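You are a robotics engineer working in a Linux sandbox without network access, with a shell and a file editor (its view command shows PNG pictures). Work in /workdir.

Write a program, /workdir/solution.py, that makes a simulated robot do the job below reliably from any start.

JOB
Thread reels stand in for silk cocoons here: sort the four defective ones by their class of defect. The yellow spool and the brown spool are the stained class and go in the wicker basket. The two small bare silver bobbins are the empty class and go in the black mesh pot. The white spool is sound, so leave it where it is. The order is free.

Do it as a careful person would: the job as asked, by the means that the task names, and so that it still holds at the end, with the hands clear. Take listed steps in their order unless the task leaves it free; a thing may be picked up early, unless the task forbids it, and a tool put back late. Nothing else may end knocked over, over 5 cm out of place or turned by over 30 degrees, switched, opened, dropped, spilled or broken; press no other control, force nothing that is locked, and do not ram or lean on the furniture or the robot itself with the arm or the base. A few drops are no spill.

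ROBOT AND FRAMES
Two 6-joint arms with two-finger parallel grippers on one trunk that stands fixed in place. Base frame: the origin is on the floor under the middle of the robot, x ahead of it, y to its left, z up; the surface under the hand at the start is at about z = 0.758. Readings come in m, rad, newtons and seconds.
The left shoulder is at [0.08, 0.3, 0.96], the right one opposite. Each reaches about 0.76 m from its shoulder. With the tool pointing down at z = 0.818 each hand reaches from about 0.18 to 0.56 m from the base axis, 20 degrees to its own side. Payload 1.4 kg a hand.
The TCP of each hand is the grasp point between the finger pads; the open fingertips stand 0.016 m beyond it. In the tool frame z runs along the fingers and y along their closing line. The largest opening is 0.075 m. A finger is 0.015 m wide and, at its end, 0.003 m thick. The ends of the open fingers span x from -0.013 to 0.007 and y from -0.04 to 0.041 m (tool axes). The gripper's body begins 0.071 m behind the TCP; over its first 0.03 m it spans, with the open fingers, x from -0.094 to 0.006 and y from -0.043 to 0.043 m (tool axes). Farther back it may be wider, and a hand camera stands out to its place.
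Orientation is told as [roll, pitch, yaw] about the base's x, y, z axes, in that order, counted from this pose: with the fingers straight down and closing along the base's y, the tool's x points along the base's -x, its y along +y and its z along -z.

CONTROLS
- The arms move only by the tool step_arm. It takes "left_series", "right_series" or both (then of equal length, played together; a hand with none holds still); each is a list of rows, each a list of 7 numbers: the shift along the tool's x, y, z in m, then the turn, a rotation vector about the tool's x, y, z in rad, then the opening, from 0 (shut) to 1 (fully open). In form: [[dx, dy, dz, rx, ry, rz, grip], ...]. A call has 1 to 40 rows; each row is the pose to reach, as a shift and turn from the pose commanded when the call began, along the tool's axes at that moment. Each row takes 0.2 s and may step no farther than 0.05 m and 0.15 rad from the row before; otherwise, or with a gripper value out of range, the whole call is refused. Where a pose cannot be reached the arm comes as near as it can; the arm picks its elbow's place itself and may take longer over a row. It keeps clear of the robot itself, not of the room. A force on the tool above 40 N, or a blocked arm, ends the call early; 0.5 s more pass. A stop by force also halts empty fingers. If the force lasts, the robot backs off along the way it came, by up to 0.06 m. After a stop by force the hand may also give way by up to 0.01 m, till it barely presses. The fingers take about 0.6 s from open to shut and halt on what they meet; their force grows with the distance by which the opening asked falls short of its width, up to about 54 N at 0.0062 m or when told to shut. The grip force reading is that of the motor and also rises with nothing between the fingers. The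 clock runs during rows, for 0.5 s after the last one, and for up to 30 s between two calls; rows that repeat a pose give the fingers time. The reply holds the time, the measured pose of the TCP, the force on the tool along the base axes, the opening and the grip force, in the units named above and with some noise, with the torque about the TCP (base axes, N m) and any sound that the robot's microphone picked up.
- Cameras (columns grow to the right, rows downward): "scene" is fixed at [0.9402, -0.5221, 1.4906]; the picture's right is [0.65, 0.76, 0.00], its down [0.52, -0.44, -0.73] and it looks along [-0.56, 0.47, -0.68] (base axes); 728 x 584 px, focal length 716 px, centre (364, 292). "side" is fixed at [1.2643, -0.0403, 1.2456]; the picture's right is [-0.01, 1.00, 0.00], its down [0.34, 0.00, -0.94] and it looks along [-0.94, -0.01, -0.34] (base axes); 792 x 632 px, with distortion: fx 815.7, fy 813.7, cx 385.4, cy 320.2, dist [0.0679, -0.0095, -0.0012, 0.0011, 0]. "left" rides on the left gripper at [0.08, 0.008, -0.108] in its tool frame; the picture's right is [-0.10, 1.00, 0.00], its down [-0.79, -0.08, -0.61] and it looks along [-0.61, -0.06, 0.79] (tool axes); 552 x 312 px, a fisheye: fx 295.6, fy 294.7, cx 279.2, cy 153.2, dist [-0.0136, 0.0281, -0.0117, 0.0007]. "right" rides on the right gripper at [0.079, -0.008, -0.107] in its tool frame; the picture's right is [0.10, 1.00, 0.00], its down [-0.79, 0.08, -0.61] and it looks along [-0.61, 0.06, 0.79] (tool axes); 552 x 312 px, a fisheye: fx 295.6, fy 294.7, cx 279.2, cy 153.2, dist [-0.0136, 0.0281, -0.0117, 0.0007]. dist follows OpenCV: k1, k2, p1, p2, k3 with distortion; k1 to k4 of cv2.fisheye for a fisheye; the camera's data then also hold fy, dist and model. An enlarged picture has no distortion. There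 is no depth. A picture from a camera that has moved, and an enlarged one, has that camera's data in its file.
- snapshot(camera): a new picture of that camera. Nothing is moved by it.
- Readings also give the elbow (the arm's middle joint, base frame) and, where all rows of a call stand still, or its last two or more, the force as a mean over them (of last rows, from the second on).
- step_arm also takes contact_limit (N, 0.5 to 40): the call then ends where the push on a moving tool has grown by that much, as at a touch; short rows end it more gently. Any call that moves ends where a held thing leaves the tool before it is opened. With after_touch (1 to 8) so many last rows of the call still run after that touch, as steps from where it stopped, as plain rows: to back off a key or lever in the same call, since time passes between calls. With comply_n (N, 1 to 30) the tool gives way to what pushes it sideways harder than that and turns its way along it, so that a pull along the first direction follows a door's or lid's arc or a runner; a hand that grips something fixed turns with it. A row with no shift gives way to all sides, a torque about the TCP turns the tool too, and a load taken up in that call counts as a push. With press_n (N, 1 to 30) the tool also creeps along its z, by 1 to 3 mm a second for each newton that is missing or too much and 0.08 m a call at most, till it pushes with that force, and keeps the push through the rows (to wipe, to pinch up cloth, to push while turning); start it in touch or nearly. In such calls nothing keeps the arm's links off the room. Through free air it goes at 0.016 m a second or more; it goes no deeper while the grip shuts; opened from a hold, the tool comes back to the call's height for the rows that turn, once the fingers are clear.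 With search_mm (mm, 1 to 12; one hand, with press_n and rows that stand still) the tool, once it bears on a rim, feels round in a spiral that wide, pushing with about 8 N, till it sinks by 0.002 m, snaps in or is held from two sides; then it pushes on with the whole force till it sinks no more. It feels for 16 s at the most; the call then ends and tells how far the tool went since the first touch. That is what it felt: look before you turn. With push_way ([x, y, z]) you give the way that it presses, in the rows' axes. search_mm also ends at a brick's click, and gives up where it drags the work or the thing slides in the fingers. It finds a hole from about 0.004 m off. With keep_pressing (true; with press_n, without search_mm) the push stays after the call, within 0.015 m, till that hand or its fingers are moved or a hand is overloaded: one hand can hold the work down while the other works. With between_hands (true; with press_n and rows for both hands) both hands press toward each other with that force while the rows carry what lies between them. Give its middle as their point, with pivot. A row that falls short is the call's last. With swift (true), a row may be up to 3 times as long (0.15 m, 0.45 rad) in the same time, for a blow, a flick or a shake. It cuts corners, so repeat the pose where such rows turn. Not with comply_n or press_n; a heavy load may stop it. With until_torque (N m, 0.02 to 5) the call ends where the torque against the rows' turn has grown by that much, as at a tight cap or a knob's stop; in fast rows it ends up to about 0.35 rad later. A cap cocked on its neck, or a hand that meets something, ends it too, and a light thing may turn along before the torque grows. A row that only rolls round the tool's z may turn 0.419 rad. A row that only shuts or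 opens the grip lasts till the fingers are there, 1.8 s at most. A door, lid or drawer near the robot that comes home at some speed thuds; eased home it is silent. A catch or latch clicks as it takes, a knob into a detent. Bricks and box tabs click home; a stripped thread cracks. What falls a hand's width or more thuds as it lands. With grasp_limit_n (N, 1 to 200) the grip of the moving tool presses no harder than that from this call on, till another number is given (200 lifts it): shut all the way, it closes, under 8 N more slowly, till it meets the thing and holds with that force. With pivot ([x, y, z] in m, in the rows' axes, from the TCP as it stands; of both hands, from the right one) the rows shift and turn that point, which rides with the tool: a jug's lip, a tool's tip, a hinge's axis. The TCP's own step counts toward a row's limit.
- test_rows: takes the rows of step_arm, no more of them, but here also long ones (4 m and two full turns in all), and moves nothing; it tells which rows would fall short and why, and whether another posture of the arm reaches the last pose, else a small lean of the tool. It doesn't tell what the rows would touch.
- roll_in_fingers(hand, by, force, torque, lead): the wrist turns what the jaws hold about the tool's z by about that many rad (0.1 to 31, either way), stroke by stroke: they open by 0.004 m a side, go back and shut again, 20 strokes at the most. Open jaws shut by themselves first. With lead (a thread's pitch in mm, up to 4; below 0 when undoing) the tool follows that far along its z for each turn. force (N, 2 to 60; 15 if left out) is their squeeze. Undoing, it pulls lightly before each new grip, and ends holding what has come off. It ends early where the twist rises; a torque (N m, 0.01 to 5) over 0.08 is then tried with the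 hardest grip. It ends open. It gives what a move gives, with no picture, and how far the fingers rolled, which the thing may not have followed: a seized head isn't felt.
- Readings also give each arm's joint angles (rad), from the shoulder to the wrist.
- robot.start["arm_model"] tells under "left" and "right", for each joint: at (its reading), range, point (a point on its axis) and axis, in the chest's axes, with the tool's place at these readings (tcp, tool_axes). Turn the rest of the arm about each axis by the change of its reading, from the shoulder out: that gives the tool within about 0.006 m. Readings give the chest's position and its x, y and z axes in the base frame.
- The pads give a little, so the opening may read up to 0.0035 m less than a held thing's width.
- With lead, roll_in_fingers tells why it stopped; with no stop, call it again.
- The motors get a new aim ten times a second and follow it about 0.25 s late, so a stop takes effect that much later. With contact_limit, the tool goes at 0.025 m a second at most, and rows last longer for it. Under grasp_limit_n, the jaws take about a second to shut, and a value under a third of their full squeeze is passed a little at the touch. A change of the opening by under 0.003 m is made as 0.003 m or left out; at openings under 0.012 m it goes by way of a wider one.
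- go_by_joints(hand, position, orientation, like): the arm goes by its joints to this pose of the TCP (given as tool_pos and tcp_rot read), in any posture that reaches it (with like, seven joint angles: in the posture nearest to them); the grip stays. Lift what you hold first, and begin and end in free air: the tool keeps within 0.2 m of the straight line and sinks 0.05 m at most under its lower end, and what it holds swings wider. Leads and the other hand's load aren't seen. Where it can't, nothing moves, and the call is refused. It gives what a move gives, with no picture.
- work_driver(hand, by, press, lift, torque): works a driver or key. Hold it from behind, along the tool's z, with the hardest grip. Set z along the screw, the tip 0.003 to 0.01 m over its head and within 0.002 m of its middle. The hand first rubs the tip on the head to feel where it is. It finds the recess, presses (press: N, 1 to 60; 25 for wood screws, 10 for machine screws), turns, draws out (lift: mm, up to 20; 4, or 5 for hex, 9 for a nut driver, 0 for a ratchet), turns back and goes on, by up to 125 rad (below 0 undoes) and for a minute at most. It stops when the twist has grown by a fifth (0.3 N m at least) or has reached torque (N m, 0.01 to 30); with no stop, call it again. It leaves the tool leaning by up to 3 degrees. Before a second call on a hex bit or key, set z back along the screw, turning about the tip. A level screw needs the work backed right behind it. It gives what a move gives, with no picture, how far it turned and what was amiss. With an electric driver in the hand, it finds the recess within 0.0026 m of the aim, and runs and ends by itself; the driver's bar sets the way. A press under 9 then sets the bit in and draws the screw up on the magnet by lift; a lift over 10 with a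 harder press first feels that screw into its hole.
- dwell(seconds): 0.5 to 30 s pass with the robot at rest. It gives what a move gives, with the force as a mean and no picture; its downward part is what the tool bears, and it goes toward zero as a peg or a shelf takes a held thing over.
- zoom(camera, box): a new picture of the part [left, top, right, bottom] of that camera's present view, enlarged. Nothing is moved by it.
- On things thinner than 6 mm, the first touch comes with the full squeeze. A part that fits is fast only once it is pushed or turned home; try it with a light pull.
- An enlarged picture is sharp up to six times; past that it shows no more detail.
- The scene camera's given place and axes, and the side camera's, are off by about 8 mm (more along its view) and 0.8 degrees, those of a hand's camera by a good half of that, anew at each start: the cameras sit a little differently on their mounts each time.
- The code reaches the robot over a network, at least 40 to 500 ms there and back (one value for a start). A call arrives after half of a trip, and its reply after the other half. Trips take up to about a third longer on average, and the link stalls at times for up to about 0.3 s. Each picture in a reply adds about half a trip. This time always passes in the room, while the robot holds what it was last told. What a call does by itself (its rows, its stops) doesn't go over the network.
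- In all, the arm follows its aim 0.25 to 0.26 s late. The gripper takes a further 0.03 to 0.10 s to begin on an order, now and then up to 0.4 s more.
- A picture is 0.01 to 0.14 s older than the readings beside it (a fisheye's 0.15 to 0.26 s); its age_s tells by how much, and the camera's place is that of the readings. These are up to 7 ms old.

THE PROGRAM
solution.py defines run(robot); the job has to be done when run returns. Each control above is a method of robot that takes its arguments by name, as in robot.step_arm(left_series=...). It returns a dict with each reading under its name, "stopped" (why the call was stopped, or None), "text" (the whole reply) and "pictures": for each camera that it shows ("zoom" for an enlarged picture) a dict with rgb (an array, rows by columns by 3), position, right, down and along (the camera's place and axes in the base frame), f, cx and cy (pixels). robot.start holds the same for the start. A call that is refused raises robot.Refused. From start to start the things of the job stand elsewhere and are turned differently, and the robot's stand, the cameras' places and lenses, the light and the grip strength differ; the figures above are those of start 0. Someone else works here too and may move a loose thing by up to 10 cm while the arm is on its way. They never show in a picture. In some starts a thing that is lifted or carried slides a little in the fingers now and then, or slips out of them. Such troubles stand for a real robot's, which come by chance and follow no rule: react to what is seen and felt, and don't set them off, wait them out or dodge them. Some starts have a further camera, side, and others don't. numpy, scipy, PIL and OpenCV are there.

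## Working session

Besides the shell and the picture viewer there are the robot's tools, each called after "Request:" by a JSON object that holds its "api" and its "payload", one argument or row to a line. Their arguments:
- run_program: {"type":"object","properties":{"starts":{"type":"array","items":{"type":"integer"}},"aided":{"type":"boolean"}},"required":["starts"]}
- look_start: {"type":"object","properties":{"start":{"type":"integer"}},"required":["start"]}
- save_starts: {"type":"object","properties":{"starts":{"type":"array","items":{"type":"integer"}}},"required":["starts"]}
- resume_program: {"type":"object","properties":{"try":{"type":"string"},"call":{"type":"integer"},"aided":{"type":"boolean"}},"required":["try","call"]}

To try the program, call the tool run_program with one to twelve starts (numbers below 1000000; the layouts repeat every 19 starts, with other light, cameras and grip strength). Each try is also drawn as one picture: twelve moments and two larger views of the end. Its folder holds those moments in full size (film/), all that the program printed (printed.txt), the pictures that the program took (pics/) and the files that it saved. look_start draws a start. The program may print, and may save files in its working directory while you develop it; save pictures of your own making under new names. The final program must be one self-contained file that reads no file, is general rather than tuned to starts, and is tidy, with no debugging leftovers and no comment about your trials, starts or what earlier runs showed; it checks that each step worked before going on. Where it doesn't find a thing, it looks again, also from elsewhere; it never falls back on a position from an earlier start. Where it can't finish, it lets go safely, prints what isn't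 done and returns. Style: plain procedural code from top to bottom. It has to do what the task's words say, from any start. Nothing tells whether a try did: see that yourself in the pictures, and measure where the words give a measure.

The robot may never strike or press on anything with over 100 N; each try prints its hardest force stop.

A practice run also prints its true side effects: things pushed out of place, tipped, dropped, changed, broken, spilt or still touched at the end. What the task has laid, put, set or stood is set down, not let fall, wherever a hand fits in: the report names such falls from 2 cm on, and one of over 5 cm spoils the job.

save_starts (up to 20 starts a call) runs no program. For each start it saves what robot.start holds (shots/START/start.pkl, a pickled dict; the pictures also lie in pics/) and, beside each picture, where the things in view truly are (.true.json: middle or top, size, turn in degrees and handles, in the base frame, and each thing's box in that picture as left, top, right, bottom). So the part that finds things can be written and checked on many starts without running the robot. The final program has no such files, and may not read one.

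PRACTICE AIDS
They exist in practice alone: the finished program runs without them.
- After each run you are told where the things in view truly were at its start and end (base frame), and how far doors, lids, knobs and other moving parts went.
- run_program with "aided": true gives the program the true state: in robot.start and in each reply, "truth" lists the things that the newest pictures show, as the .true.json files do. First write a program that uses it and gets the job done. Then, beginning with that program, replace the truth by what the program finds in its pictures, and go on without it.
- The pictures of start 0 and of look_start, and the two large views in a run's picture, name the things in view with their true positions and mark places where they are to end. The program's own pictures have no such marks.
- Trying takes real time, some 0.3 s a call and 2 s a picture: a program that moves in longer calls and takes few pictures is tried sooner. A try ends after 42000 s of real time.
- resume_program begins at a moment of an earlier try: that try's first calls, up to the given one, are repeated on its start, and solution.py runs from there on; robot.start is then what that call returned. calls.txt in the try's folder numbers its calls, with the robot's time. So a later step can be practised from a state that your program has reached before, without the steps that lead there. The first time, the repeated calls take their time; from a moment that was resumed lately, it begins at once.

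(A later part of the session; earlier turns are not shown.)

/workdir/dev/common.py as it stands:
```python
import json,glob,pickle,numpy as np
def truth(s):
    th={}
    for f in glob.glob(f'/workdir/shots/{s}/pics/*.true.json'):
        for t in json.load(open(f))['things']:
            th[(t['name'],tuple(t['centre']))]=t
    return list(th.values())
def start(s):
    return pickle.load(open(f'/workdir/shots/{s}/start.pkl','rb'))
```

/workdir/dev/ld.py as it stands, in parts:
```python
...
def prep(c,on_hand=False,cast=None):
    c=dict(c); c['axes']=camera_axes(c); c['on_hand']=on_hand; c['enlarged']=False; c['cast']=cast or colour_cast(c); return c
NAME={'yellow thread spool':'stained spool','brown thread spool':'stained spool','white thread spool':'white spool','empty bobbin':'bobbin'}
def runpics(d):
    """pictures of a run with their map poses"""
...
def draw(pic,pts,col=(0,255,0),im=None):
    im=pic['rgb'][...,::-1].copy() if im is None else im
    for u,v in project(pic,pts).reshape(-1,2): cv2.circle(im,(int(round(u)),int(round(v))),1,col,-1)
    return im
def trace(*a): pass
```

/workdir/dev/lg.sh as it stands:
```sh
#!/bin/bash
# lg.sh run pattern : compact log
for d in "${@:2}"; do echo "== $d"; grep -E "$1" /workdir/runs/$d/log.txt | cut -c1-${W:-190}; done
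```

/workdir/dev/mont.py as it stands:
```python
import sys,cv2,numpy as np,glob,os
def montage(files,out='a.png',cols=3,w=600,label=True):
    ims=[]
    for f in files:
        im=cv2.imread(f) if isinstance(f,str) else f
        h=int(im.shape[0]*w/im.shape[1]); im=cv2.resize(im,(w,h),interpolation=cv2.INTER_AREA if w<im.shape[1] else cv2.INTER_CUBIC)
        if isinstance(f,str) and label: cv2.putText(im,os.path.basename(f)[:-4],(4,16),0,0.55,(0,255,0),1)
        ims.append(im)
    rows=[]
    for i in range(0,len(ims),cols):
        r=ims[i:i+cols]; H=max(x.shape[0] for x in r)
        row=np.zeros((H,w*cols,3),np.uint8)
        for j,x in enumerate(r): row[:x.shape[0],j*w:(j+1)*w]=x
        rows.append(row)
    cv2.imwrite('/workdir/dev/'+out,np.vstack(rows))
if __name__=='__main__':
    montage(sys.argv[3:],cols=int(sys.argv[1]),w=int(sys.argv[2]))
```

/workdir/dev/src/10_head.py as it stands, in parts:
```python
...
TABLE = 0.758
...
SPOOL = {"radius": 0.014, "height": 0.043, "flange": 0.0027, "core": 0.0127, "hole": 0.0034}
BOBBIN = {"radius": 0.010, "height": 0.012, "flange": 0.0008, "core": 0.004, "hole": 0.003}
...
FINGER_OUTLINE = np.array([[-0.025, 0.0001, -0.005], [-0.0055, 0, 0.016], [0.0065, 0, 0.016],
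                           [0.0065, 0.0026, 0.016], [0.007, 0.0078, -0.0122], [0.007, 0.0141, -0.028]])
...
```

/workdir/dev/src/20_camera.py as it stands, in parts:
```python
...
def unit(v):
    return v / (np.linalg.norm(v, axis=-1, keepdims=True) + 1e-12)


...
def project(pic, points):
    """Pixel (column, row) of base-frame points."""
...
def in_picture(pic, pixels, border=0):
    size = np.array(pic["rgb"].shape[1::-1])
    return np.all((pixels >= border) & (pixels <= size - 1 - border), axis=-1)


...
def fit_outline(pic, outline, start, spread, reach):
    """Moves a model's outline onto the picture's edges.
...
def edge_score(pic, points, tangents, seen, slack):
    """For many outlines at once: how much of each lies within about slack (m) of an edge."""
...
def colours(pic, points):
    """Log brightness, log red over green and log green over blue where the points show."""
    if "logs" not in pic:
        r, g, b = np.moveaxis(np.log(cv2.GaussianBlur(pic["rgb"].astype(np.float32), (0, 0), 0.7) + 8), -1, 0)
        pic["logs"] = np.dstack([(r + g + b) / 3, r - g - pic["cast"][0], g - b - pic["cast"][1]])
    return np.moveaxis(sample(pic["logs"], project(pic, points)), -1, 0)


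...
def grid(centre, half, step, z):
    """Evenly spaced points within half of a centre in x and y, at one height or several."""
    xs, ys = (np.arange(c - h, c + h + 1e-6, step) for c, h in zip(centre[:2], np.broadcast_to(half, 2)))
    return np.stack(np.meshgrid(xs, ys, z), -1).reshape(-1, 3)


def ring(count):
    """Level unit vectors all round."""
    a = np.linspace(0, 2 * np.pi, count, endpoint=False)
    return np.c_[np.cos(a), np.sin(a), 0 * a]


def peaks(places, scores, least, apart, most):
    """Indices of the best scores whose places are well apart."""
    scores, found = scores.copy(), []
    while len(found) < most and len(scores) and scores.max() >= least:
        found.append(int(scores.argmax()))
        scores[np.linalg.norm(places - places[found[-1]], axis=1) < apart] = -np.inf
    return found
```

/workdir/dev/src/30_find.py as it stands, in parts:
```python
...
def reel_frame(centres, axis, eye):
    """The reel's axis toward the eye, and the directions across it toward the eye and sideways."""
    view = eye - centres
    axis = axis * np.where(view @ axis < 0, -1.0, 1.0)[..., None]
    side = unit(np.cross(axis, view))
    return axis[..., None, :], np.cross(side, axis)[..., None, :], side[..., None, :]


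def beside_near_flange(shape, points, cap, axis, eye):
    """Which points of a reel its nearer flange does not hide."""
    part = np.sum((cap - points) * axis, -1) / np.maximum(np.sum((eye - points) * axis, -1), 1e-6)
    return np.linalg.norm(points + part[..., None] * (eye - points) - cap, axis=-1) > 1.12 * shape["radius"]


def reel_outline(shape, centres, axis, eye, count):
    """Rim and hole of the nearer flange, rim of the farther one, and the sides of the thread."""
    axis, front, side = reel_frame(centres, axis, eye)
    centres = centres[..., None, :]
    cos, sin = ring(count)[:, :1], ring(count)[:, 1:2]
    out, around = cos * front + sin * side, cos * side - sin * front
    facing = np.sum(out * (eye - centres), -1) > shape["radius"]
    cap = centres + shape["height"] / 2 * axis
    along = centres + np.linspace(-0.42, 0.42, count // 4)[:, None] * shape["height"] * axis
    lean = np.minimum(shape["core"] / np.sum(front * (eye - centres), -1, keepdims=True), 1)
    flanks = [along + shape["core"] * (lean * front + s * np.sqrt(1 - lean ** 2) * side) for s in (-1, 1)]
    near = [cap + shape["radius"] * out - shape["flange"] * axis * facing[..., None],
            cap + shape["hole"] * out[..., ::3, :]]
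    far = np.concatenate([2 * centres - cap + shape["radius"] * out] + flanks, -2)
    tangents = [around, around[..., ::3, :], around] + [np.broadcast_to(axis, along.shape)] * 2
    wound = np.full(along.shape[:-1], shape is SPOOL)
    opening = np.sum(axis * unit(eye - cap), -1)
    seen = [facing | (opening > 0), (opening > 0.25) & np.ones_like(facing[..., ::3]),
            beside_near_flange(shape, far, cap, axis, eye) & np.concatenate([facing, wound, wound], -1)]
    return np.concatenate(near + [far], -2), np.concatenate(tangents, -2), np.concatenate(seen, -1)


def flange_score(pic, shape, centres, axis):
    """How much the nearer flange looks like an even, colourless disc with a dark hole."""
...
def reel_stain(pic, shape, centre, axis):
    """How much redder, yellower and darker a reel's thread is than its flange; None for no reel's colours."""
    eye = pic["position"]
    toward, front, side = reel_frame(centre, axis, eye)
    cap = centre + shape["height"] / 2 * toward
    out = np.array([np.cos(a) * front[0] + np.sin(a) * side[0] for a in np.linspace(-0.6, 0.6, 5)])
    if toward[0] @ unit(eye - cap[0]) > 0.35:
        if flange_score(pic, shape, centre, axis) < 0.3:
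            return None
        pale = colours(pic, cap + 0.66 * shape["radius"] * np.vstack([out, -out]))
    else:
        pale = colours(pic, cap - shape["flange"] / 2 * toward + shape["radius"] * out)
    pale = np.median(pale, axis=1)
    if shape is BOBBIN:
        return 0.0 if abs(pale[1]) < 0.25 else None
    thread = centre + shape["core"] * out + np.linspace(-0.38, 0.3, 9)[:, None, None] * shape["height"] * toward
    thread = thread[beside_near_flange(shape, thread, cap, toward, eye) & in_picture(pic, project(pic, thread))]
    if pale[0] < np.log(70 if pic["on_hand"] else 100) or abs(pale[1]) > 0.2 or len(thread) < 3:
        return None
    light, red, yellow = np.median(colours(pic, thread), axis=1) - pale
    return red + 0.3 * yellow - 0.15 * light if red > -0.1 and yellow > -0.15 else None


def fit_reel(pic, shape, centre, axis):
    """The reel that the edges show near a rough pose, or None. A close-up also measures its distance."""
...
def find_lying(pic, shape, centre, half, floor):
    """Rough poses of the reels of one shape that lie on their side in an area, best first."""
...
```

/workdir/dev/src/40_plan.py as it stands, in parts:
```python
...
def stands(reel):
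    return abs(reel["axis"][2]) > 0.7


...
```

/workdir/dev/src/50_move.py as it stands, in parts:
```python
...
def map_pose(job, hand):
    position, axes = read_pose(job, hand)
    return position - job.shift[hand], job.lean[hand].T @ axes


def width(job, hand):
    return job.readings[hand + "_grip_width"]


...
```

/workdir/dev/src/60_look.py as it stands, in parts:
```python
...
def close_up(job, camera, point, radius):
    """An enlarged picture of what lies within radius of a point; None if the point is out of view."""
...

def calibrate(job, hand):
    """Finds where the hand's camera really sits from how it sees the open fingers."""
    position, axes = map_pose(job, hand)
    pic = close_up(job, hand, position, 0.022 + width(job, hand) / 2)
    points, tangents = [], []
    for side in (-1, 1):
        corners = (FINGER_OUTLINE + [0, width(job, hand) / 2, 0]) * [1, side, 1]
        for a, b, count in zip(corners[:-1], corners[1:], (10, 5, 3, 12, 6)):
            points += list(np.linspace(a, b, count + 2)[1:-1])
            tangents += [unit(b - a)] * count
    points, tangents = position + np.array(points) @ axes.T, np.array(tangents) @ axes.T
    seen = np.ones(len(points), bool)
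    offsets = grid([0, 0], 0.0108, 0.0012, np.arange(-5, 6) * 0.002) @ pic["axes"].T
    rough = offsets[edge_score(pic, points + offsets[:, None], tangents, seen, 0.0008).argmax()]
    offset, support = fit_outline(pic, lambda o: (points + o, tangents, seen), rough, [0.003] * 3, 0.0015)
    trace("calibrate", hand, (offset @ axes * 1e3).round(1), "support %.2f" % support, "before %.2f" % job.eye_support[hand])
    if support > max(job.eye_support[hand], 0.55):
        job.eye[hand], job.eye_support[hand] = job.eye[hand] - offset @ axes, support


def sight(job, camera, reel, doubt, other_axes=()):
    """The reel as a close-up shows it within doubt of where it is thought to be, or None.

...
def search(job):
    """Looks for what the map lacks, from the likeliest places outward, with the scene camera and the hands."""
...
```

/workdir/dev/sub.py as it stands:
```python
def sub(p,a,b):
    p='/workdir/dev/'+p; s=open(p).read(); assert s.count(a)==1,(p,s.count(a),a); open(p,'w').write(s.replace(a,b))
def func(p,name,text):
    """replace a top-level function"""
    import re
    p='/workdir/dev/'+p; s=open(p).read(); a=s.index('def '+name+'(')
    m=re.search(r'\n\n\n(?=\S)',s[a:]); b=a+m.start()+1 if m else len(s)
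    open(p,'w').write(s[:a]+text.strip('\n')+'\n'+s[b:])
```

View /workdir/dev/a.png

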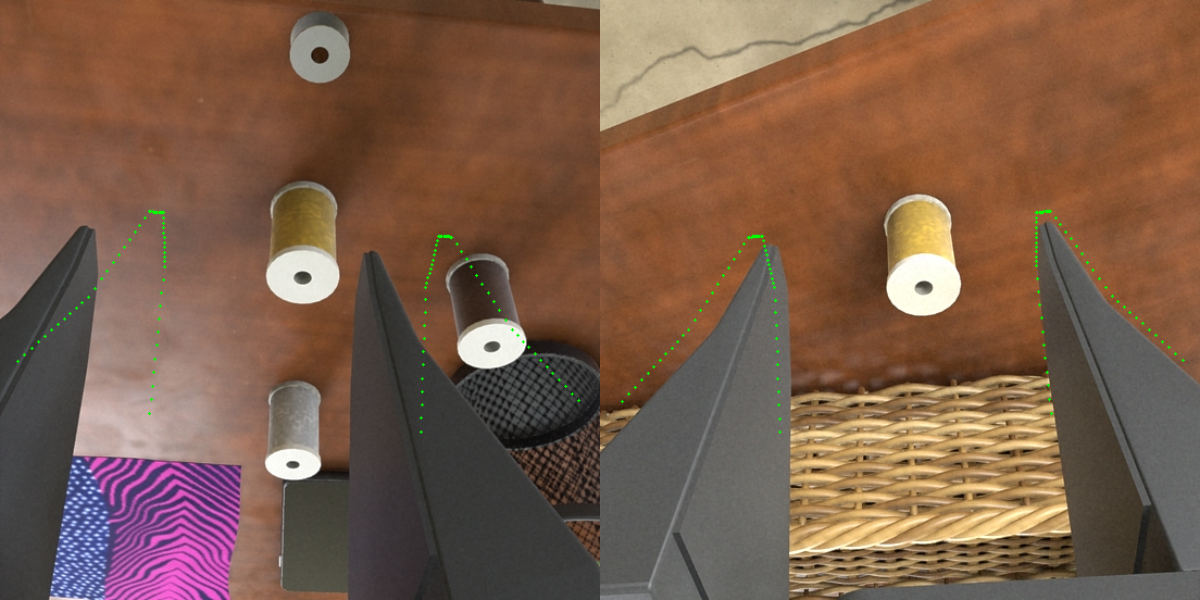

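```bash
cd /workdir/dev; python3 - <<'E'
from sub import sub, func
func('src/60_look.py','calibrate','''
def calibrate(job, hand):
    """Finds where the hand's camera really sits from how it sees the open fingers."""
    position, axes = map_pose(job, hand)
    pic = close_up(job, hand, position, 0.03 + width(job, hand) / 2)
    points, tangents = [], []
    for side in (-1, 1):
        corners = (FINGER_OUTLINE + [0, width(job, hand) / 2, 0]) * [1, side, 1]
        for a, b, count in zip(corners[:-1], corners[1:], (10, 5, 3, 12, 6)):
            points += list(np.linspace(a, b, count + 2)[1:-1])
            tangents += [unit(b - a)] * count
    points, tangents = position + np.array(points) @ axes.T, np.array(tangents) @ axes.T
    seen = np.ones(len(points), bool)
    offsets = grid([0, 0], 0.0238, 0.0014, np.arange(-7, 8) * 0.003) @ pic["axes"].T
    scores = edge_score(pic, points + offsets[:, None], tangents, seen, 0.001)
    fits = [fit_outline(pic, lambda o: (points + o, tangents, seen), offsets[i], [0.003] * 3, 0.0015)
            for i in peaks(offsets, scores, 0.0, 0.005, 4)]
    offset, support = max(fits, key=lambda fit: fit[1])
    trace("calibrate", hand, (offset @ axes * 1e3).round(1), "support %.2f" % support, "before %.2f" % job.eye_support[hand])
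    if support > max(job.eye_support[hand], 0.55):
        job.eye[hand], job.eye_support[hand] = job.eye[hand] - offset @ axes, support
''')
E
cat > t_cal.py <<'E'
from ld import *
import re,os
from multiprocessing import Pool
def one(d):
    L=open(d+'/log.txt').read().splitlines(); P={p['n']:p for p in runpics(d)}; out=[]
    rng=np.random.default_rng(1)
    for i,l in enumerate(L):
        if l.startswith('calibrate'):
            n=int(re.search(r'pic (\d+)',L[i-1]).group(1)); p=P[n]; hand=p['camera']
            old=np.array([float(x) for x in re.findall(r'-?\d+\.?\d*',l)][:4])
            res=[]
            for jit in (np.zeros(3),rng.uniform(-.008,.008,3)):
                q=dict(p,position=p['position']+p['tool'][hand][1]@jit)
                job=SimpleNamespace(eye={hand:np.zeros(3)},eye_support={hand:0})
                g=calibrate.__globals__
                g['map_pose']=lambda j,h:p['tool'][h]; g['width']=lambda j,h:p['width'][h]; g['close_up']=lambda *a:q
                t=time.time(); calibrate(job,hand); res.append(np.r_[(-job.eye[hand]-jit)*1e3,job.eye_support[hand],time.time()-t])
            out.append((os.path.basename(d),hand,old,*res))
    return out
ds=[d for a in sys.argv[1:] for d in sorted(glob.glob('/workdir/runs/'+a)) if os.path.exists(d+'/pics.pkl')]
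with Pool(4) as pool: R=sum(pool.map(one,ds),[])
for d,h,o,a,b in R:
    if np.abs(o[:3]-a[:3]).max()>1.5 or np.abs(a[:3]-b[:3]).max()>1.5 or min(a[3],b[3])<0.75: print(d,h,o,a,b)
print(len(R),np.mean([r[3][4] for r in R]))
E
nproc; OMP_NUM_THREADS=1 python3 t_cal.py '01[1-7]_*'
```

```text
2
016_start90 left [-0.4  -0.1   0.6   0.81] [-0.376 -0.074  0.646  0.806  0.49 ] [-0.488  0.075  2.305  0.819  0.61 ]
017_start25 right [  0.6  -10.9   -8.4    0.42] [ -5.503 -13.518   0.77    0.847   0.545] [ -5.54  -13.507   1.123   0.861   0.531]
017_start25 right [  0.5 -10.9  -8.3   0.4] [ -5.449 -13.497   1.027   0.875   0.476] [ -5.694 -13.455   1.567   0.875   0.514]
017_start25 right [ -0.  -11.1  -7.5   0.4] [ -5.698 -13.509   1.399   0.861   0.33 ] [ -5.553 -13.508   0.864   0.875   0.255]
017_start25 right [  0.5 -11.2  -8.3   0.4] [ -5.298 -13.427   0.949   0.903   0.243] [ -5.378 -13.417   1.117   0.903   0.24 ]
017_start25 right [  0.3  -11.2   -8.1    0.42] [ -5.68  -13.474   0.949   0.875   0.257] [ -6.08  -13.452   2.078   0.889   0.269]
017_start25 right [  0.4 -10.8  -8.2   0.4] [ -5.82  -13.555   1.639   0.861   0.268] [ -6.073 -13.531   2.18    0.875   0.28 ]
65 0.47462450907780573
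```

```bash
cd /workdir/dev; for d in ../runs/01[0-7]_*; do grep -m1 "^sight \(left\|right\).*doubt 0.075" $d/log.txt | sed "s|^|$(basename $d) |"; done | python3 -c "
import sys,re,numpy as np
R=[]
for l in sys.stdin:
    m=re.search(r'dev., \(\[(.*?)\]\).*axis., \(\[(.*?)\]',l)
    if not m: print(l.strip()); continue
    d=np.array([float(x) for x in m.group(1).split(',')]); a=np.array([float(x) for x in m.group(2).split(',')])
    R.append((round(float(np.linalg.norm(d))),d.tolist(),round(float(np.degrees(np.hypot(*a[:2]))),1),l.split()[0]))
for r in sorted(R)[-10:]: print(r)
print(len(R),np.median([r[0] for r in R]),max(r[2] for r in R))
"; W=150 ./lg.sh 'TRUTH.*bobbin|FAKE|^found' 017_start28 | head -20
```

```text
(25, [16.6, 18.9, -2.1], 1.2, '010_start9')
(27, [-3.3, -26.3, -6.3], 3.2, '017_start23')
(27, [20.1, -17.2, 4.2], 3.8, '011_start27')
(29, [-5.7, -28.2, 2.8], 2.3, '012_start5')
(29, [7.0, -26.1, 9.7], 2.6, '017_start20')
(29, [17.2, -23.1, 0.9], 2.0, '017_start26')
(31, [-14.8, -26.7, -6.5], 3.5, '016_start42')
(36, [35.5, -3.0, 1.3], 1.7, '016_start45')
(37, [28.2, 22.8, -8.3], 0.5, '011_start21')
(62, [27.7, 55.4, -1.7], 1.3, '016_start66')
40 17.5 4.5
== 017_start28
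   TRUTH empty bobbin [ 0.548 -0.103  0.764] 3.0
   TRUTH empty bobbin [ 0.467 -0.264  0.764] 99.0
   TRUTH empty bobbin [ 0.459 -0.266  0.792] 100.0
   TRUTH empty bobbin [ 0.467 -0.265  0.805] 100.0
FAKE SLIP [0.5103, -0.2148, 0.8484]
   TRUTH empty bobbin [ 0.487 -0.266  0.767] 97.0
found right {'kind': 'bobbin', 'centre': ([ 0.3481, -0.3672,  0.768 ]), 'axis': ([ 0.3929,  0.9196, -0.    ]), 'sorted': False, 'stain': 0.0}
FAKE SLIP [0.4675, 0.0064, 0.7995]
found scene {'kind': 'stained spool', 'centre': ([ 0.4429, -0.0347,  0.772 ]), 'axis': ([0.0768, 0.997 , 0.    ]), 'sorted': False, 'stain': np.float3
   TRUTH empty bobbin [ 0.547 -0.105  0.764] -7.0
   TRUTH empty bobbin [ 0.541 -0.107  0.786] -7.0
   TRUTH empty bobbin [ 0.548 -0.105  0.805] -7.0
   TRUTH empty bobbin [ 0.655 -0.035  0.906] -9.0
   TRUTH bobbin winder lever [0.981 0.088 0.954] None
   TRUTH empty bobbin [ 0.654 -0.034  0.897] -8.0
   TRUTH empty bobbin [ 0.694 -0.012  0.893] -13.0
   TRUTH empty bobbin [ 0.688 -0.014  0.868] -13.0
   TRUTH empty bobbin [ 0.691 -0.013  0.872] -13.0
   TRUTH empty bobbin [ 0.695 -0.011  0.865] -14.0
```

```bash
cd /workdir/dev; grep -n -A22 'FAKE SLIP \[0.5103' ../runs/017_start28/log.txt | cut -c1-170; W=200 ./lg.sh 'doubt 0.075|^align|^gauge' 016_start66 | head -4; python3 - <<'E'
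from ld import *
P=runpics('017_start28')
T=np.array([0.487,-0.266,0.767]); ims=[]
for p in P:
    if p['enlarged'] and p['n']>14 and in_picture(p,project(p,T),20) and len(ims)<6:
        print(p['n'],p['camera'],p['file'])
        im=cv2.resize(draw(p,T[None]),(450,450)); cv2.putText(im,str(p['n']),(5,25),0,1,(0,255,255),2); ims.append(im)
cv2.imwrite('a.png',np.vstack([np.hstack(ims[:3]),np.hstack(ims[3:6])]))
E
```

```text
95:FAKE SLIP [0.5103, -0.2148, 0.8484]
96-   TRUTH empty bobbin [ 0.487 -0.266  0.767] 97.0
97-step right 39.6 [ 0.5054 -0.2239  0.8498] F [-6.9, -1.3, -0.7] w 0.0522 fake slip 
98-SETBACK fake slip
99-step right 43.7 [ 0.508  -0.2228  0.8495] F [-2.6, -1.7, 0.7] w 0.0  
100-SETBACK the bobbin slipped out of the fingers
101-step right 45.4 [ 0.5062 -0.2236  0.911 ] F [0.0, 0.9, -1.5] w 0.0  
102-step right 46.4 [ 0.5072 -0.2234  0.9251] F [3.9, -0.5, -2.3] w 0.0  
103-step right 51.0 [ 0.2338 -0.5596  0.9319] F [-2.1, 3.7, -0.3] w 0.0  
104-  [call 37 pic 18 snapshot {'camera': 'scene'}]
105-basket [0.5824 0.2507 2.3653] 8609 0.56
106-survey [0.5824 0.2507 2.3653] [ 0.689 -0.02   0.758] 0.54 [('st', [0.594, -0.331, 0.78], '', ''), ('st', [0.541, -0.173, 0.78], '', ''), ('wh', [0.579, -0.282, 0.779]
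107-  [call 38 pic 19 zoom {'camera': 'scene', 'box': [152.0, 259.0, 293.0, 400.0]}]
108-step right 57.3 [ 0.4125 -0.2408  0.91  ] F [-4.2, -1.6, -1.0] w 0.0603  
109-  [call 40 pic 20 zoom {'camera': 'right', 'box': [162.0, 7.0, 386.0, 231.0]}]
110-step right 59.3 [ 0.4124 -0.2412  0.9208] F [-3.1, -0.8, -1.8] w 0.0603  
111-step right 63.3 [ 0.236  -0.5609  0.9375] F [-2.4, 3.6, -2.0] w 0.0603  
112-  [call 43 pic 21 zoom {'camera': 'scene', 'box': [163.0, 285.0, 310.0, 432.0]}]
113-  [call 44 pic 22 zoom {'camera': 'scene', 'box': [195.0, 227.0, 331.0, 363.0]}]
114-  [call 45 pic 23 zoom {'camera': 'scene', 'box': [85.0, 274.0, 225.0, 414.0]}]
115-  [call 46 pic 24 zoom {'camera': 'scene', 'box': [122.0, 218.0, 253.0, 349.0]}]
116-  [call 47 pic 25 zoom {'camera': 'scene', 'box': [246.0, 297.0, 397.0, 449.0]}]
117-  [call 48 pic 26 zoom {'camera': 'scene', 'box': [126.0, 355.0, 283.0, 512.0]}]
== 016_start66
gauge [0.0157 0.0176 0.0187] [-0.0179 -0.0214 -0.0176]
sight right stained spool doubt 0.075 ('dev', ([27.7, 55.4, -1.7]), 'axis', ([-0.006, -0.022,  1.   ]), '0.77', 'stained spool', 0.56)
align right shift [27.2 53.3 -3.3] lean [ 0.9 -0.2  0. ]
15 right /workdir/runs/017_start28/pics/027_zoom.png
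16 right /workdir/runs/017_start28/pics/030_zoom.png
17 right /workdir/runs/017_start28/pics/035_zoom.png
19 scene /workdir/runs/017_start28/pics/045_zoom.png
20 right /workdir/runs/017_start28/pics/048_zoom.png
21 scene /workdir/runs/017_start28/pics/052_zoom.png
```

View /workdir/dev/a.png

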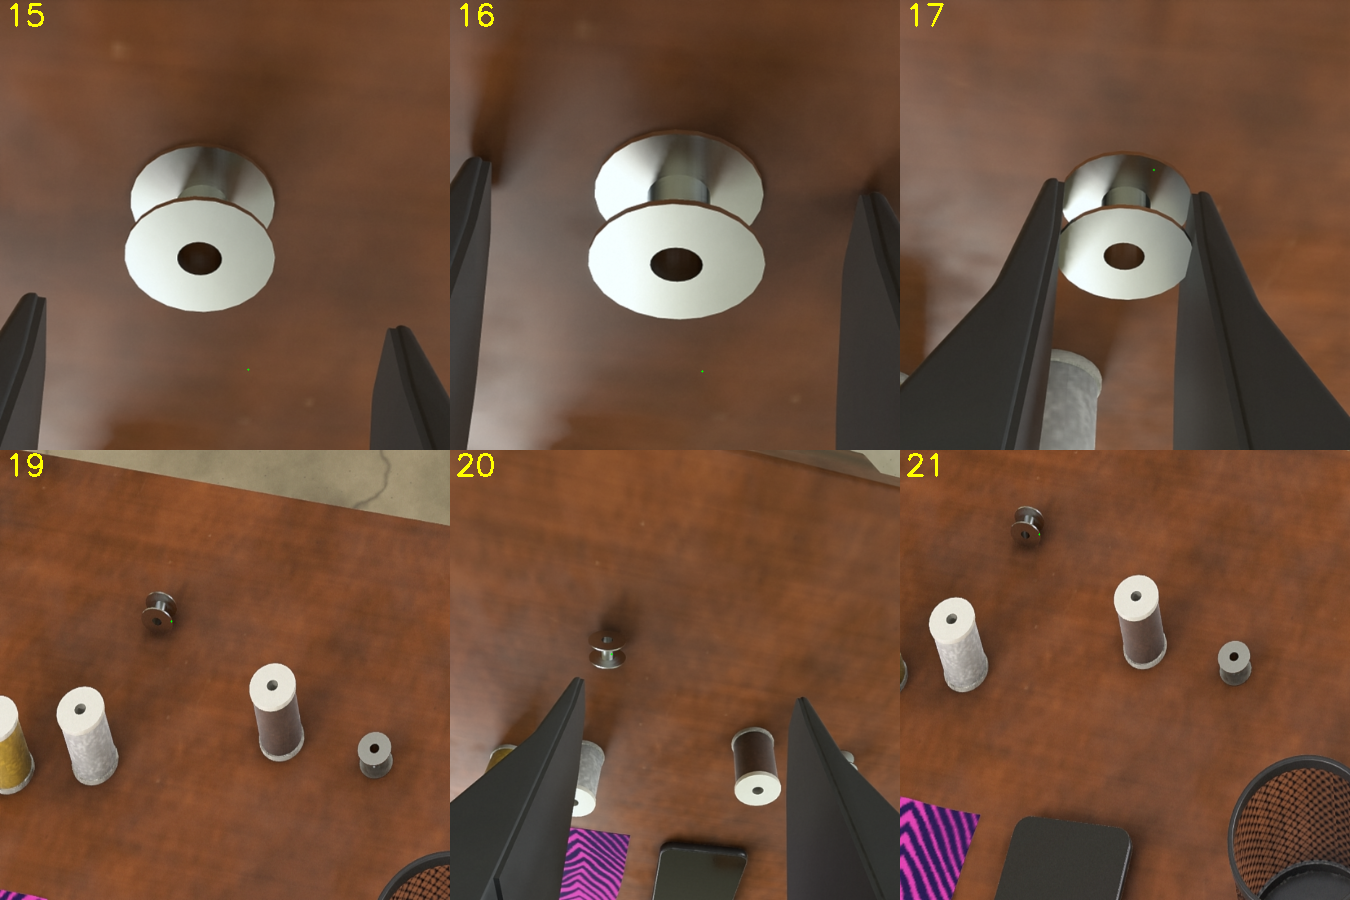

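```bash
cd /workdir/dev; cat > t_ly.py <<'E'
from ld import *
P=runpics('017_start28')
T=np.array([0.487,-0.266,0.767])
for p in P:
    if p['enlarged'] and p['n'] in (19,20,21,22,23,24):
        c=find_lying(p,BOBBIN,T,0.085,TABLE)
        print(p['n'],p['camera'],len(c))
        for ce,ax in c:
            f=fit_reel(p,BOBBIN,ce,ax)
            if f: print('   ',((ce-T)*1e3).round(),ax.round(2),f['kind'],'%.2f'%f['support'],((f['centre']-T)*1e3).round(),f['axis'].round(2))
S=pickle.load(open('/workdir/runs/017_start28/sights.pkl','rb')); Pn={p['n']:p for p in P}; ims=[]
for s in S:
    if s['reel']['kind']=='bobbin' and s['doubt']==0.008 and s['out'] and not stands(s['out']):
        p=Pn[s['n']]; o=s['out']; pts,_,seen=reel_outline(BOBBIN,o['centre'],o['axis'],p['position'],48)
        im=cv2.resize(draw(p,pts[seen]),(330,330)); cv2.putText(im,'%d %.2f'%(p['n'],o['support']),(5,25),0,0.8,(0,255,255),2); ims.append(im)
ims+=[ims[0]*0]*(8-len(ims))
cv2.imwrite('a.png',np.vstack([np.hstack(ims[:4]),np.hstack(ims[4:8])]))
E
python3 t_ly.py
```

```text
19 scene 10
    [ -2. -10.   1.] [0.97 0.26 0.  ] None 0.57 [ -5. -11.  -2.] [0.98 0.2  0.02]
20 right 9
    [-2. -2.  1.] [0.97 0.26 0.  ] None 0.56 [-3. -3.  1.] [ 0.98  0.21 -0.02]
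21 scene 10
    [ -2. -10.   1.] [0.97 0.26 0.  ] None 0.64 [ 1. -7.  6.] [0.98 0.18 0.01]
22 scene 10
    [ -2. -10.   1.] [0.97 0.26 0.  ] None 0.66 [ 0. -7.  6.] [ 0.98  0.19 -0.01]
23 scene 10
    [ -2. -10.   1.] [0.97 0.26 0.  ] None 0.64 [-0. -8.  5.] [ 0.98  0.19 -0.02]
24 scene 10
    [ -2. -10.   1.] [0.97 0.26 0.  ] None 0.63 [ 3. -6.  9.] [ 0.98  0.19 -0.01]
```

View /workdir/dev/a.png

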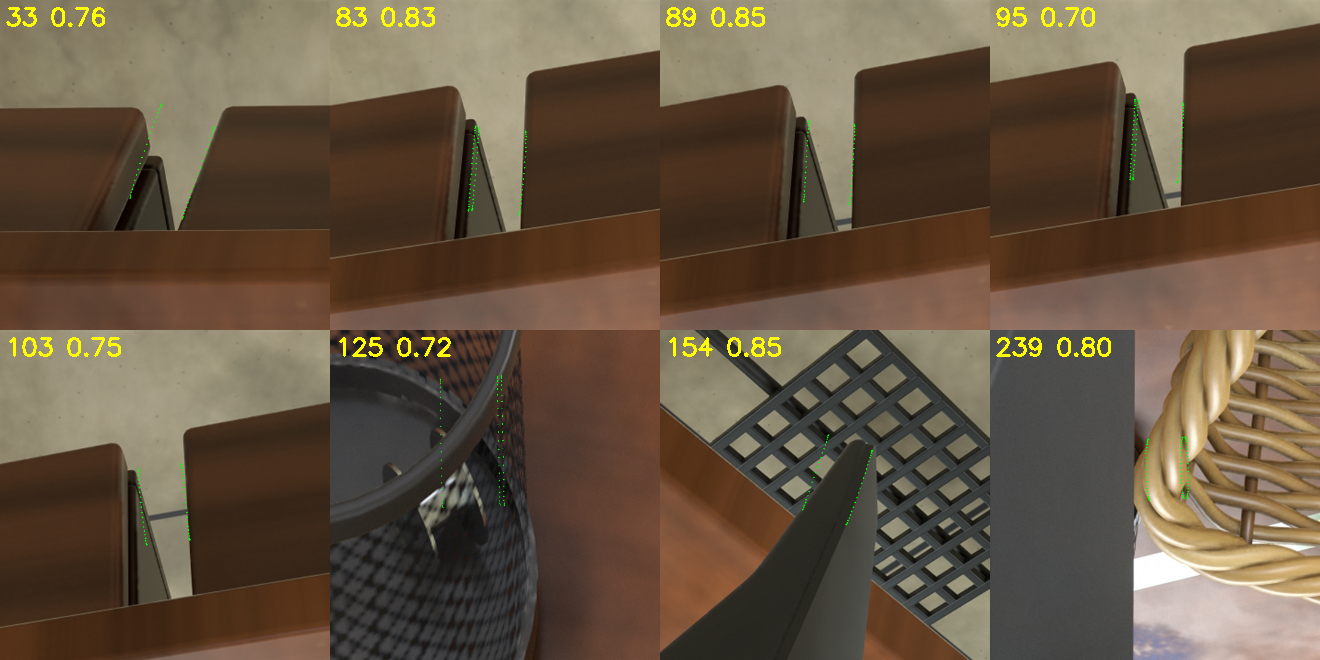

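```bash
cd /workdir/dev; for d in ../runs/00[7-9]_* ../runs/01[0-7]_*; do grep -h "^held" $d/log.txt 2>/dev/null | python3 -c "
import sys,re,numpy as np
R=[[float(x) for x in re.findall(r'-?\d+\.?\d*',l)] for l in sys.stdin]
big=[(i,r[:3]) for i,r in enumerate(R) if np.hypot(r[0],r[2])>4]
if big: print('$(basename $d)',len(R),big)
"; done; grep -l 'slipped out' ../runs/*/log.txt | while read f; do echo $f $(grep -c 'FAKE SLIP' $f) $(grep -c 'slipped out' $f); done | awk '$2!=$3'
```

```text
009_start1 8 [(0, [-2.8, -0.1, -4.0])]
009_start4 9 [(4, [-1.5, -0.1, -4.0]), (8, [3.5, 0.1, -2.0])]
009_start6 9 [(0, [4.5, 0.2, 6.4]), (5, [3.8, 0.1, -2.8]), (7, [-3.9, 0.1, 1.2])]
010_start11 10 [(4, [-3.6, 0.1, -4.5])]
010_start13 10 [(0, [-4.7, -0.3, -3.5]), (2, [-4.1, 0.1, -2.9])]
010_start14 48 [(0, [-2.5, -0.2, -3.7]), (2, [-4.6, 0.0, -2.1])]
010_start16 11 [(8, [4.7, -0.1, 0.1])]
010_start18 11 [(3, [2.6, 0.0, 3.7]), (4, [-2.3, 0.1, -4.6]), (6, [4.3, -0.1, -1.1]), (8, [2.5, -0.1, 5.3])]
010_start7 10 [(2, [-3.0, 0.0, -4.0]), (4, [-5.3, 0.1, -6.2])]
010_start8 9 [(6, [2.7, -0.2, -3.6])]
010_start9 12 [(2, [-3.1, 0.1, -5.0]), (4, [-1.8, -0.0, -5.5])]
011_start21 10 [(2, [-2.4, 0.1, -4.4]), (6, [5.0, 0.2, 0.3])]
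011_start29 10 [(2, [4.2, 0.0, -1.8]), (8, [5.1, -0.3, -2.7]), (9, [-3.3, -0.0, -2.8])]
011_start30 10 [(4, [-2.9, -0.1, -2.8]), (6, [3.8, 0.0, -1.9])]
011_start33 10 [(2, [4.5, -0.1, 0.5]), (6, [-0.6, 0.8, 4.2])]
011_start35 9 [(6, [-4.6, 0.4, -0.6])]
012_start1 10 [(5, [10.7, 0.4, 12.1])]
012_start3 10 [(4, [-1.7, -0.1, -3.9])]
012_start5 8 [(0, [-3.7, 0.1, -2.2]), (4, [2.8, -0.0, -3.2])]
016_start42 11 [(0, [-4.2, 0.6, 2.4])]
016_start44 11 [(0, [-9.0, 1.7, 7.9])]
016_start45 10 [(0, [-3.4, -0.1, -2.8])]
016_start52 9 [(2, [-3.6, 0.1, -6.1])]
016_start66 12 [(0, [-2.3, -0.0, -4.0]), (2, [-2.8, -0.0, -6.0]), (10, [-2.9, 0.0, -3.6])]
016_start90 9 [(2, [-3.1, 0.1, -3.6]), (7, [4.2, -0.0, -1.8])]
017_start20 9 [(1, [-4.1, -0.1, -0.8])]
017_start22 12 [(0, [-4.1, 0.0, -0.8])]
017_start23 13 [(0, [-1.9, -0.1, -3.8]), (8, [-5.1, 0.2, -5.9])]
017_start24 12 [(1, [4.1, 0.2, -0.4]), (10, [3.0, -0.2, -3.0])]
017_start26 10 [(0, [-2.8, 0.1, -3.6])]
017_start28 11 [(1, [-4.0, 0.0, -4.0]), (7, [-1.5, 0.0, -6.0])]
../runs/012_start1/log.txt 2 3
```

```bash
cd /workdir/dev; python3 - <<'E'
# all lying bobbins on the table in earlier runs
import glob,re,numpy as np,os
for f in sorted(glob.glob('/workdir/runs/01[2-7]_*/log.txt')):
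    for l in open(f):
        if 'TRUTH empty bobbin' in l:
            n=[float(x) for x in re.findall(r'-?\d+\.?\d*',l)]
            if 0.7655<n[2]<0.7676: print(f.split('/')[-2],n)
E
```

```text
017_start28 [0.487, -0.266, 0.767, 97.0]
```

```bash
cd /workdir/dev; cat > t_ly2.py <<'E'
from ld import *
P=runpics('017_start28')
T=np.array([0.487,-0.266,0.767]); ims=[];raw=[]
for p in P:
    if p['enlarged'] and p['n']>17 and in_picture(p,project(p,T),25):
        best=None
        for ce,ax in find_lying(p,BOBBIN,T,0.02,TABLE):
            f=fit_reel(p,BOBBIN,ce,ax)
            if f and (best is None or f['support']>best['support']): best=f
        sc=p['f']/np.linalg.norm(T-p['position'])
        c=project(p,best['centre'] if best else T); h=0.02*sc; k=220/(2*h)
        M=np.array([[k,0,110-k*c[0]],[0,k,110-k*c[1]]])
        im=cv2.warpAffine(p['rgb'][...,::-1].copy(),M,(220,220),flags=cv2.INTER_CUBIC); raw.append(im.copy())
        if best:
            pts,_,seen=reel_outline(BOBBIN,best['centre'],best['axis'],p['position'],48)
            for u,v in project(p,pts[seen])*k+M[:,2]: cv2.circle(im,(int(u),int(v)),1,(0,255,0),-1)
        cv2.putText(im,'%d%s %s'%(p['n'],p['camera'][0],best and '%.2f'%best['support']),(3,15),0,0.5,(0,255,255),1); ims.append((p['camera'],im,raw[-1]))
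print(len(ims))
sel=[i for i in ims if i[0]=='scene'][:2]+[i for i in ims if i[0]!='scene'][:10]
sel+=[sel[0]]*(12-len(sel))
cv2.imwrite('a.png',np.vstack([np.hstack([s[j] for s in sel[r:r+6]]) for r in (0,6) for j in (2,1)]))
E
python3 t_ly2.py
```

```text
34
```

View /workdir/dev/a.png

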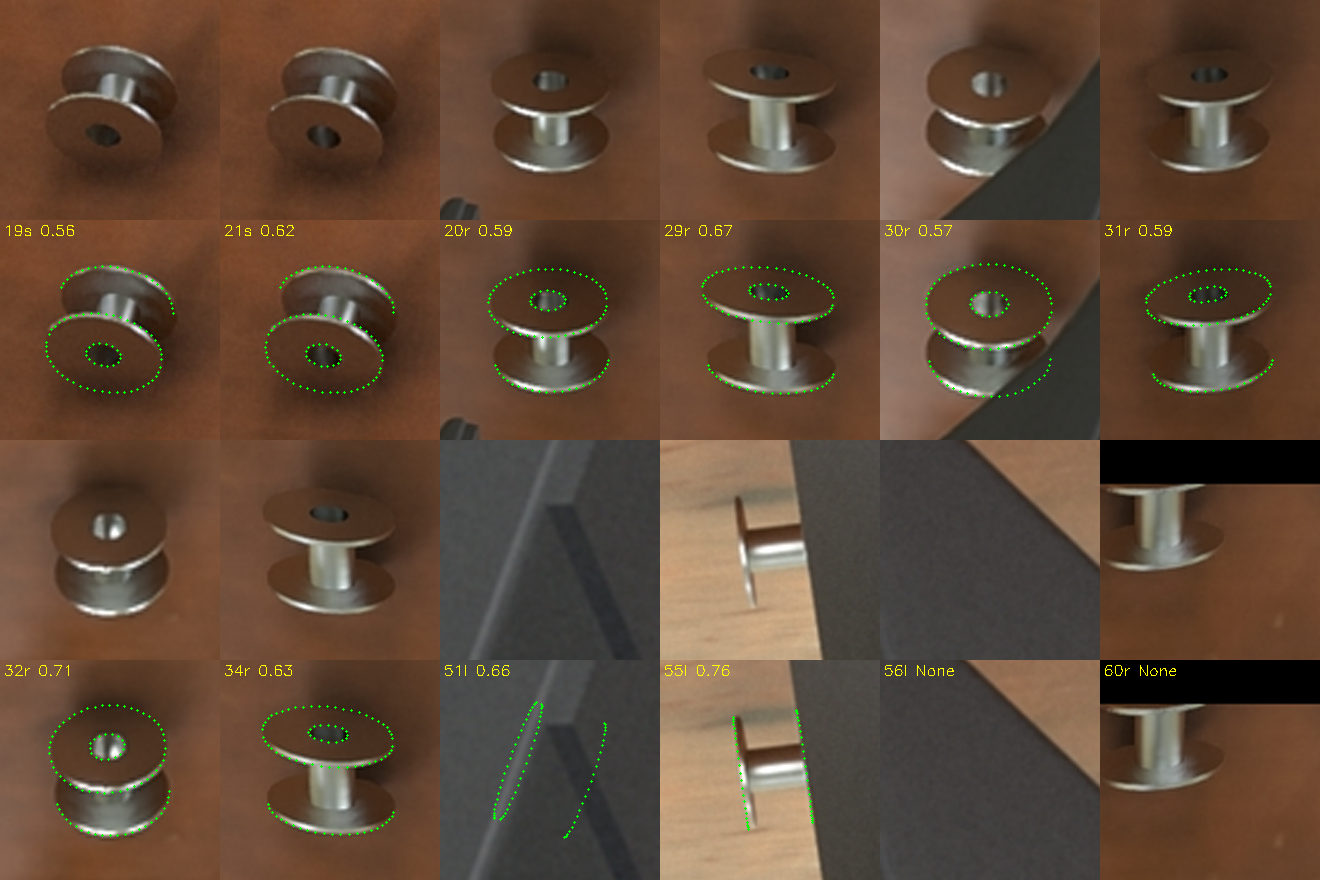

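```bash
cd /workdir/dev; python3 - <<'E'
from sub import sub, func
func('src/30_find.py','reel_outline','''
def reel_outline(shape, centres, axis, eye, count):
    """Rim and hole of the nearer flange, rim of the farther one, and the sides of the thread or the core."""
    mirrors = mirrors_table(shape, axis)
    axis, front, side = reel_frame(centres, axis, eye)
    centres = centres[..., None, :]
    cos, sin = ring(count)[:, :1], ring(count)[:, 1:2]
    out, around = cos * front + sin * side, cos * side - sin * front
    facing = np.sum(out * (eye - centres), -1) > shape["radius"]
    cap = centres + shape["height"] / 2 * axis
    along = centres + np.linspace(-0.42, 0.42, count // 4)[:, None] * shape["height"] * axis
    lean = np.minimum(shape["core"] / np.sum(front * (eye - centres), -1, keepdims=True), 1)
    flanks = [along + shape["core"] * (lean * front + s * np.sqrt(1 - lean ** 2) * side) for s in (-1, 1)]
    near = [cap + shape["radius"] * out - shape["flange"] * axis * facing[..., None],
            cap + shape["hole"] * out[..., ::3, :]]
    far = np.concatenate([2 * centres - cap + shape["radius"] * out] + flanks, -2)
    tangents = [around, around[..., ::3, :], around] + [np.broadcast_to(axis, along.shape)] * 2
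    flanked = np.full(along.shape[:-1], shape is SPOOL or mirrors)
    opening = np.sum(axis * unit(eye - cap), -1)
    seen = [facing | (opening > (0.9 if mirrors else 0)), (opening > 0.25) & np.ones_like(facing[..., ::3]),
            beside_near_flange(shape, far, cap, axis, eye) & np.concatenate([facing, flanked, flanked], -1)]
    return np.concatenate(near + [far], -2), np.concatenate(tangents, -2), np.concatenate(seen, -1)
''')
sub('src/30_find.py','''def reel_outline(''','''def mirrors_table(shape, axis):
    """A lying bobbin's flanges mirror the table, so only their upper rims, the core and the hole stand out."""
    return shape is BOBBIN and abs(axis[2]) < 0.5


def reel_outline(''')
sub('src/30_find.py','''    if toward[0] @ unit(eye - cap[0]) > 0.35:
''','''    if mirrors_table(shape, axis):
        core = centre + shape["core"] * out + np.linspace(-0.4, 0.4, 7)[:, None, None] * shape["height"] * toward
        core = core[beside_near_flange(shape, core, cap, toward, eye)]
        light, red, _ = colours(pic, np.vstack([core, cap + 0.5 * shape["hole"] * np.vstack([out, -out])]))
        return 0.0 if np.median(np.abs(red)) < 0.25 and np.ptp(light) > 0.3 else None
    if toward[0] @ unit(eye - cap[0]) > 0.35:
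''')
E
cat > t_ly3.py <<'E'
from ld import *
from multiprocessing import Pool
P=[p for p in runpics(sys.argv[1]) if p['enlarged'] and p['n']>17]
T=np.array([0.487,-0.266,0.767])
def one(i):
    p=P[i]; ray=p['axes'][:,2]; c=p['position']+ray*(TABLE-p['position'][2])/ray[2]
    if np.linalg.norm(p['position']-c)*p['rgb'].shape[0]/p['f']<0.15: return []
    out=[]
    for ce,ax in find_lying(p,BOBBIN,c,0.085,TABLE):
        f=fit_reel(p,BOBBIN,ce,ax)
        if f: out.append((p['n'],p['camera'],f['kind'],round(f['support'],2),np.linalg.norm((f['centre']-T)[:2])<0.03,f['centre'].round(3)))
    vis=np.abs(T-c)[:2].max()<0.08
    if vis and not any(o[4] for o in out): out.append((p['n'],p['camera'],'MISS',0,True,c))
    return out
with Pool(2) as pool: R=sum(pool.map(one,range(len(P))),[])
best={}
for r in R:
    if r[4] and r[3]>=best.get(r[0],(0,0,0,-1))[3]: best[r[0]]=r
print('true',[(r[0],r[1][0],r[2] and r[2][0],float(r[3])) for r in best.values()])
print('false',[(r[0],r[1][0],float(r[3]),r[5][:2].tolist()) for r in R if not r[4] and r[2] and r[3]>0.66])
print('false >0.55',sum(1 for r in R if not r[4] and r[2]))
E
time OMP_NUM_THREADS=1 python3 t_ly3.py 017_start28
```

```text
true [(20, 'r', 'b', 0.55), (32, 'r', 'b', 0.77), (54, 'l', 'M', 0.0), (56, 'l', 'M', 0.0), (104, 'r', 'b', 0.76), (208, 'r', 'b', 0.82)]
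false [(31, 'r', 0.73, [0.672, -0.345]), (58, 'l', 0.69, [0.847, 0.081]), (58, 'l', 0.67, [0.864, 0.07]), (58, 'l', 0.69, [0.86, 0.073]), (58, 'l', 0.71, [0.831, 0.019]), (60, 'r', 0.69, [0.67, -0.367]), (146, 'r', 0.73, [0.674, -0.34]), (146, 'r', 0.69, [0.689, -0.353]), (205, 'r', 0.71, [0.679, 0.017]), (211, 'r', 0.71, [0.69, -0.009]), (234, 'l', 0.76, [0.672, -0.012]), (237, 'l', 0.67, [0.666, 0.155])]
false >0.55 60
real	0m28.644s
user	0m50.432s
sys	0m1.401s
```

```bash
cd /workdir/dev; sed -i "s|ray=p\['axes'\]\[:,2\]|ray=p['axes']@[(p['rgb'].shape[1]/2-p['cx'])/p['f'],(p['rgb'].shape[0]/2-p['cy'])/p['f'],1]|" t_ly3.py; OMP_NUM_THREADS=1 python3 t_ly3.py 017_start28; sed -i 's/for j in (2,1)/for j in (1,)/' t_ly2.py; python3 t_ly2.py
```

```text
true [(19, 's', 'M', 0.0), (20, 'r', 'b', 0.55), (23, 's', 'b', 0.65), (24, 's', 'b', 0.7), (30, 'r', 'b', 0.59), (31, 'r', 'b', 0.68), (32, 'r', 'b', 0.76), (97, 's', 'b', 0.72), (104, 'r', 'b', 0.77), (109, 'r', 'b', 0.58), (110, 's', 'b', 0.57), (146, 'r', 'b', 0.67), (150, 'r', 'b', 0.6), (175, 's', 'b', 0.71), (180, 's', 'b', 0.57), (207, 'r', 'b', 0.62), (208, 'r', 'b', 0.82), (209, 'r', 'b', 0.64)]
false []
false >0.55 22
34
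```

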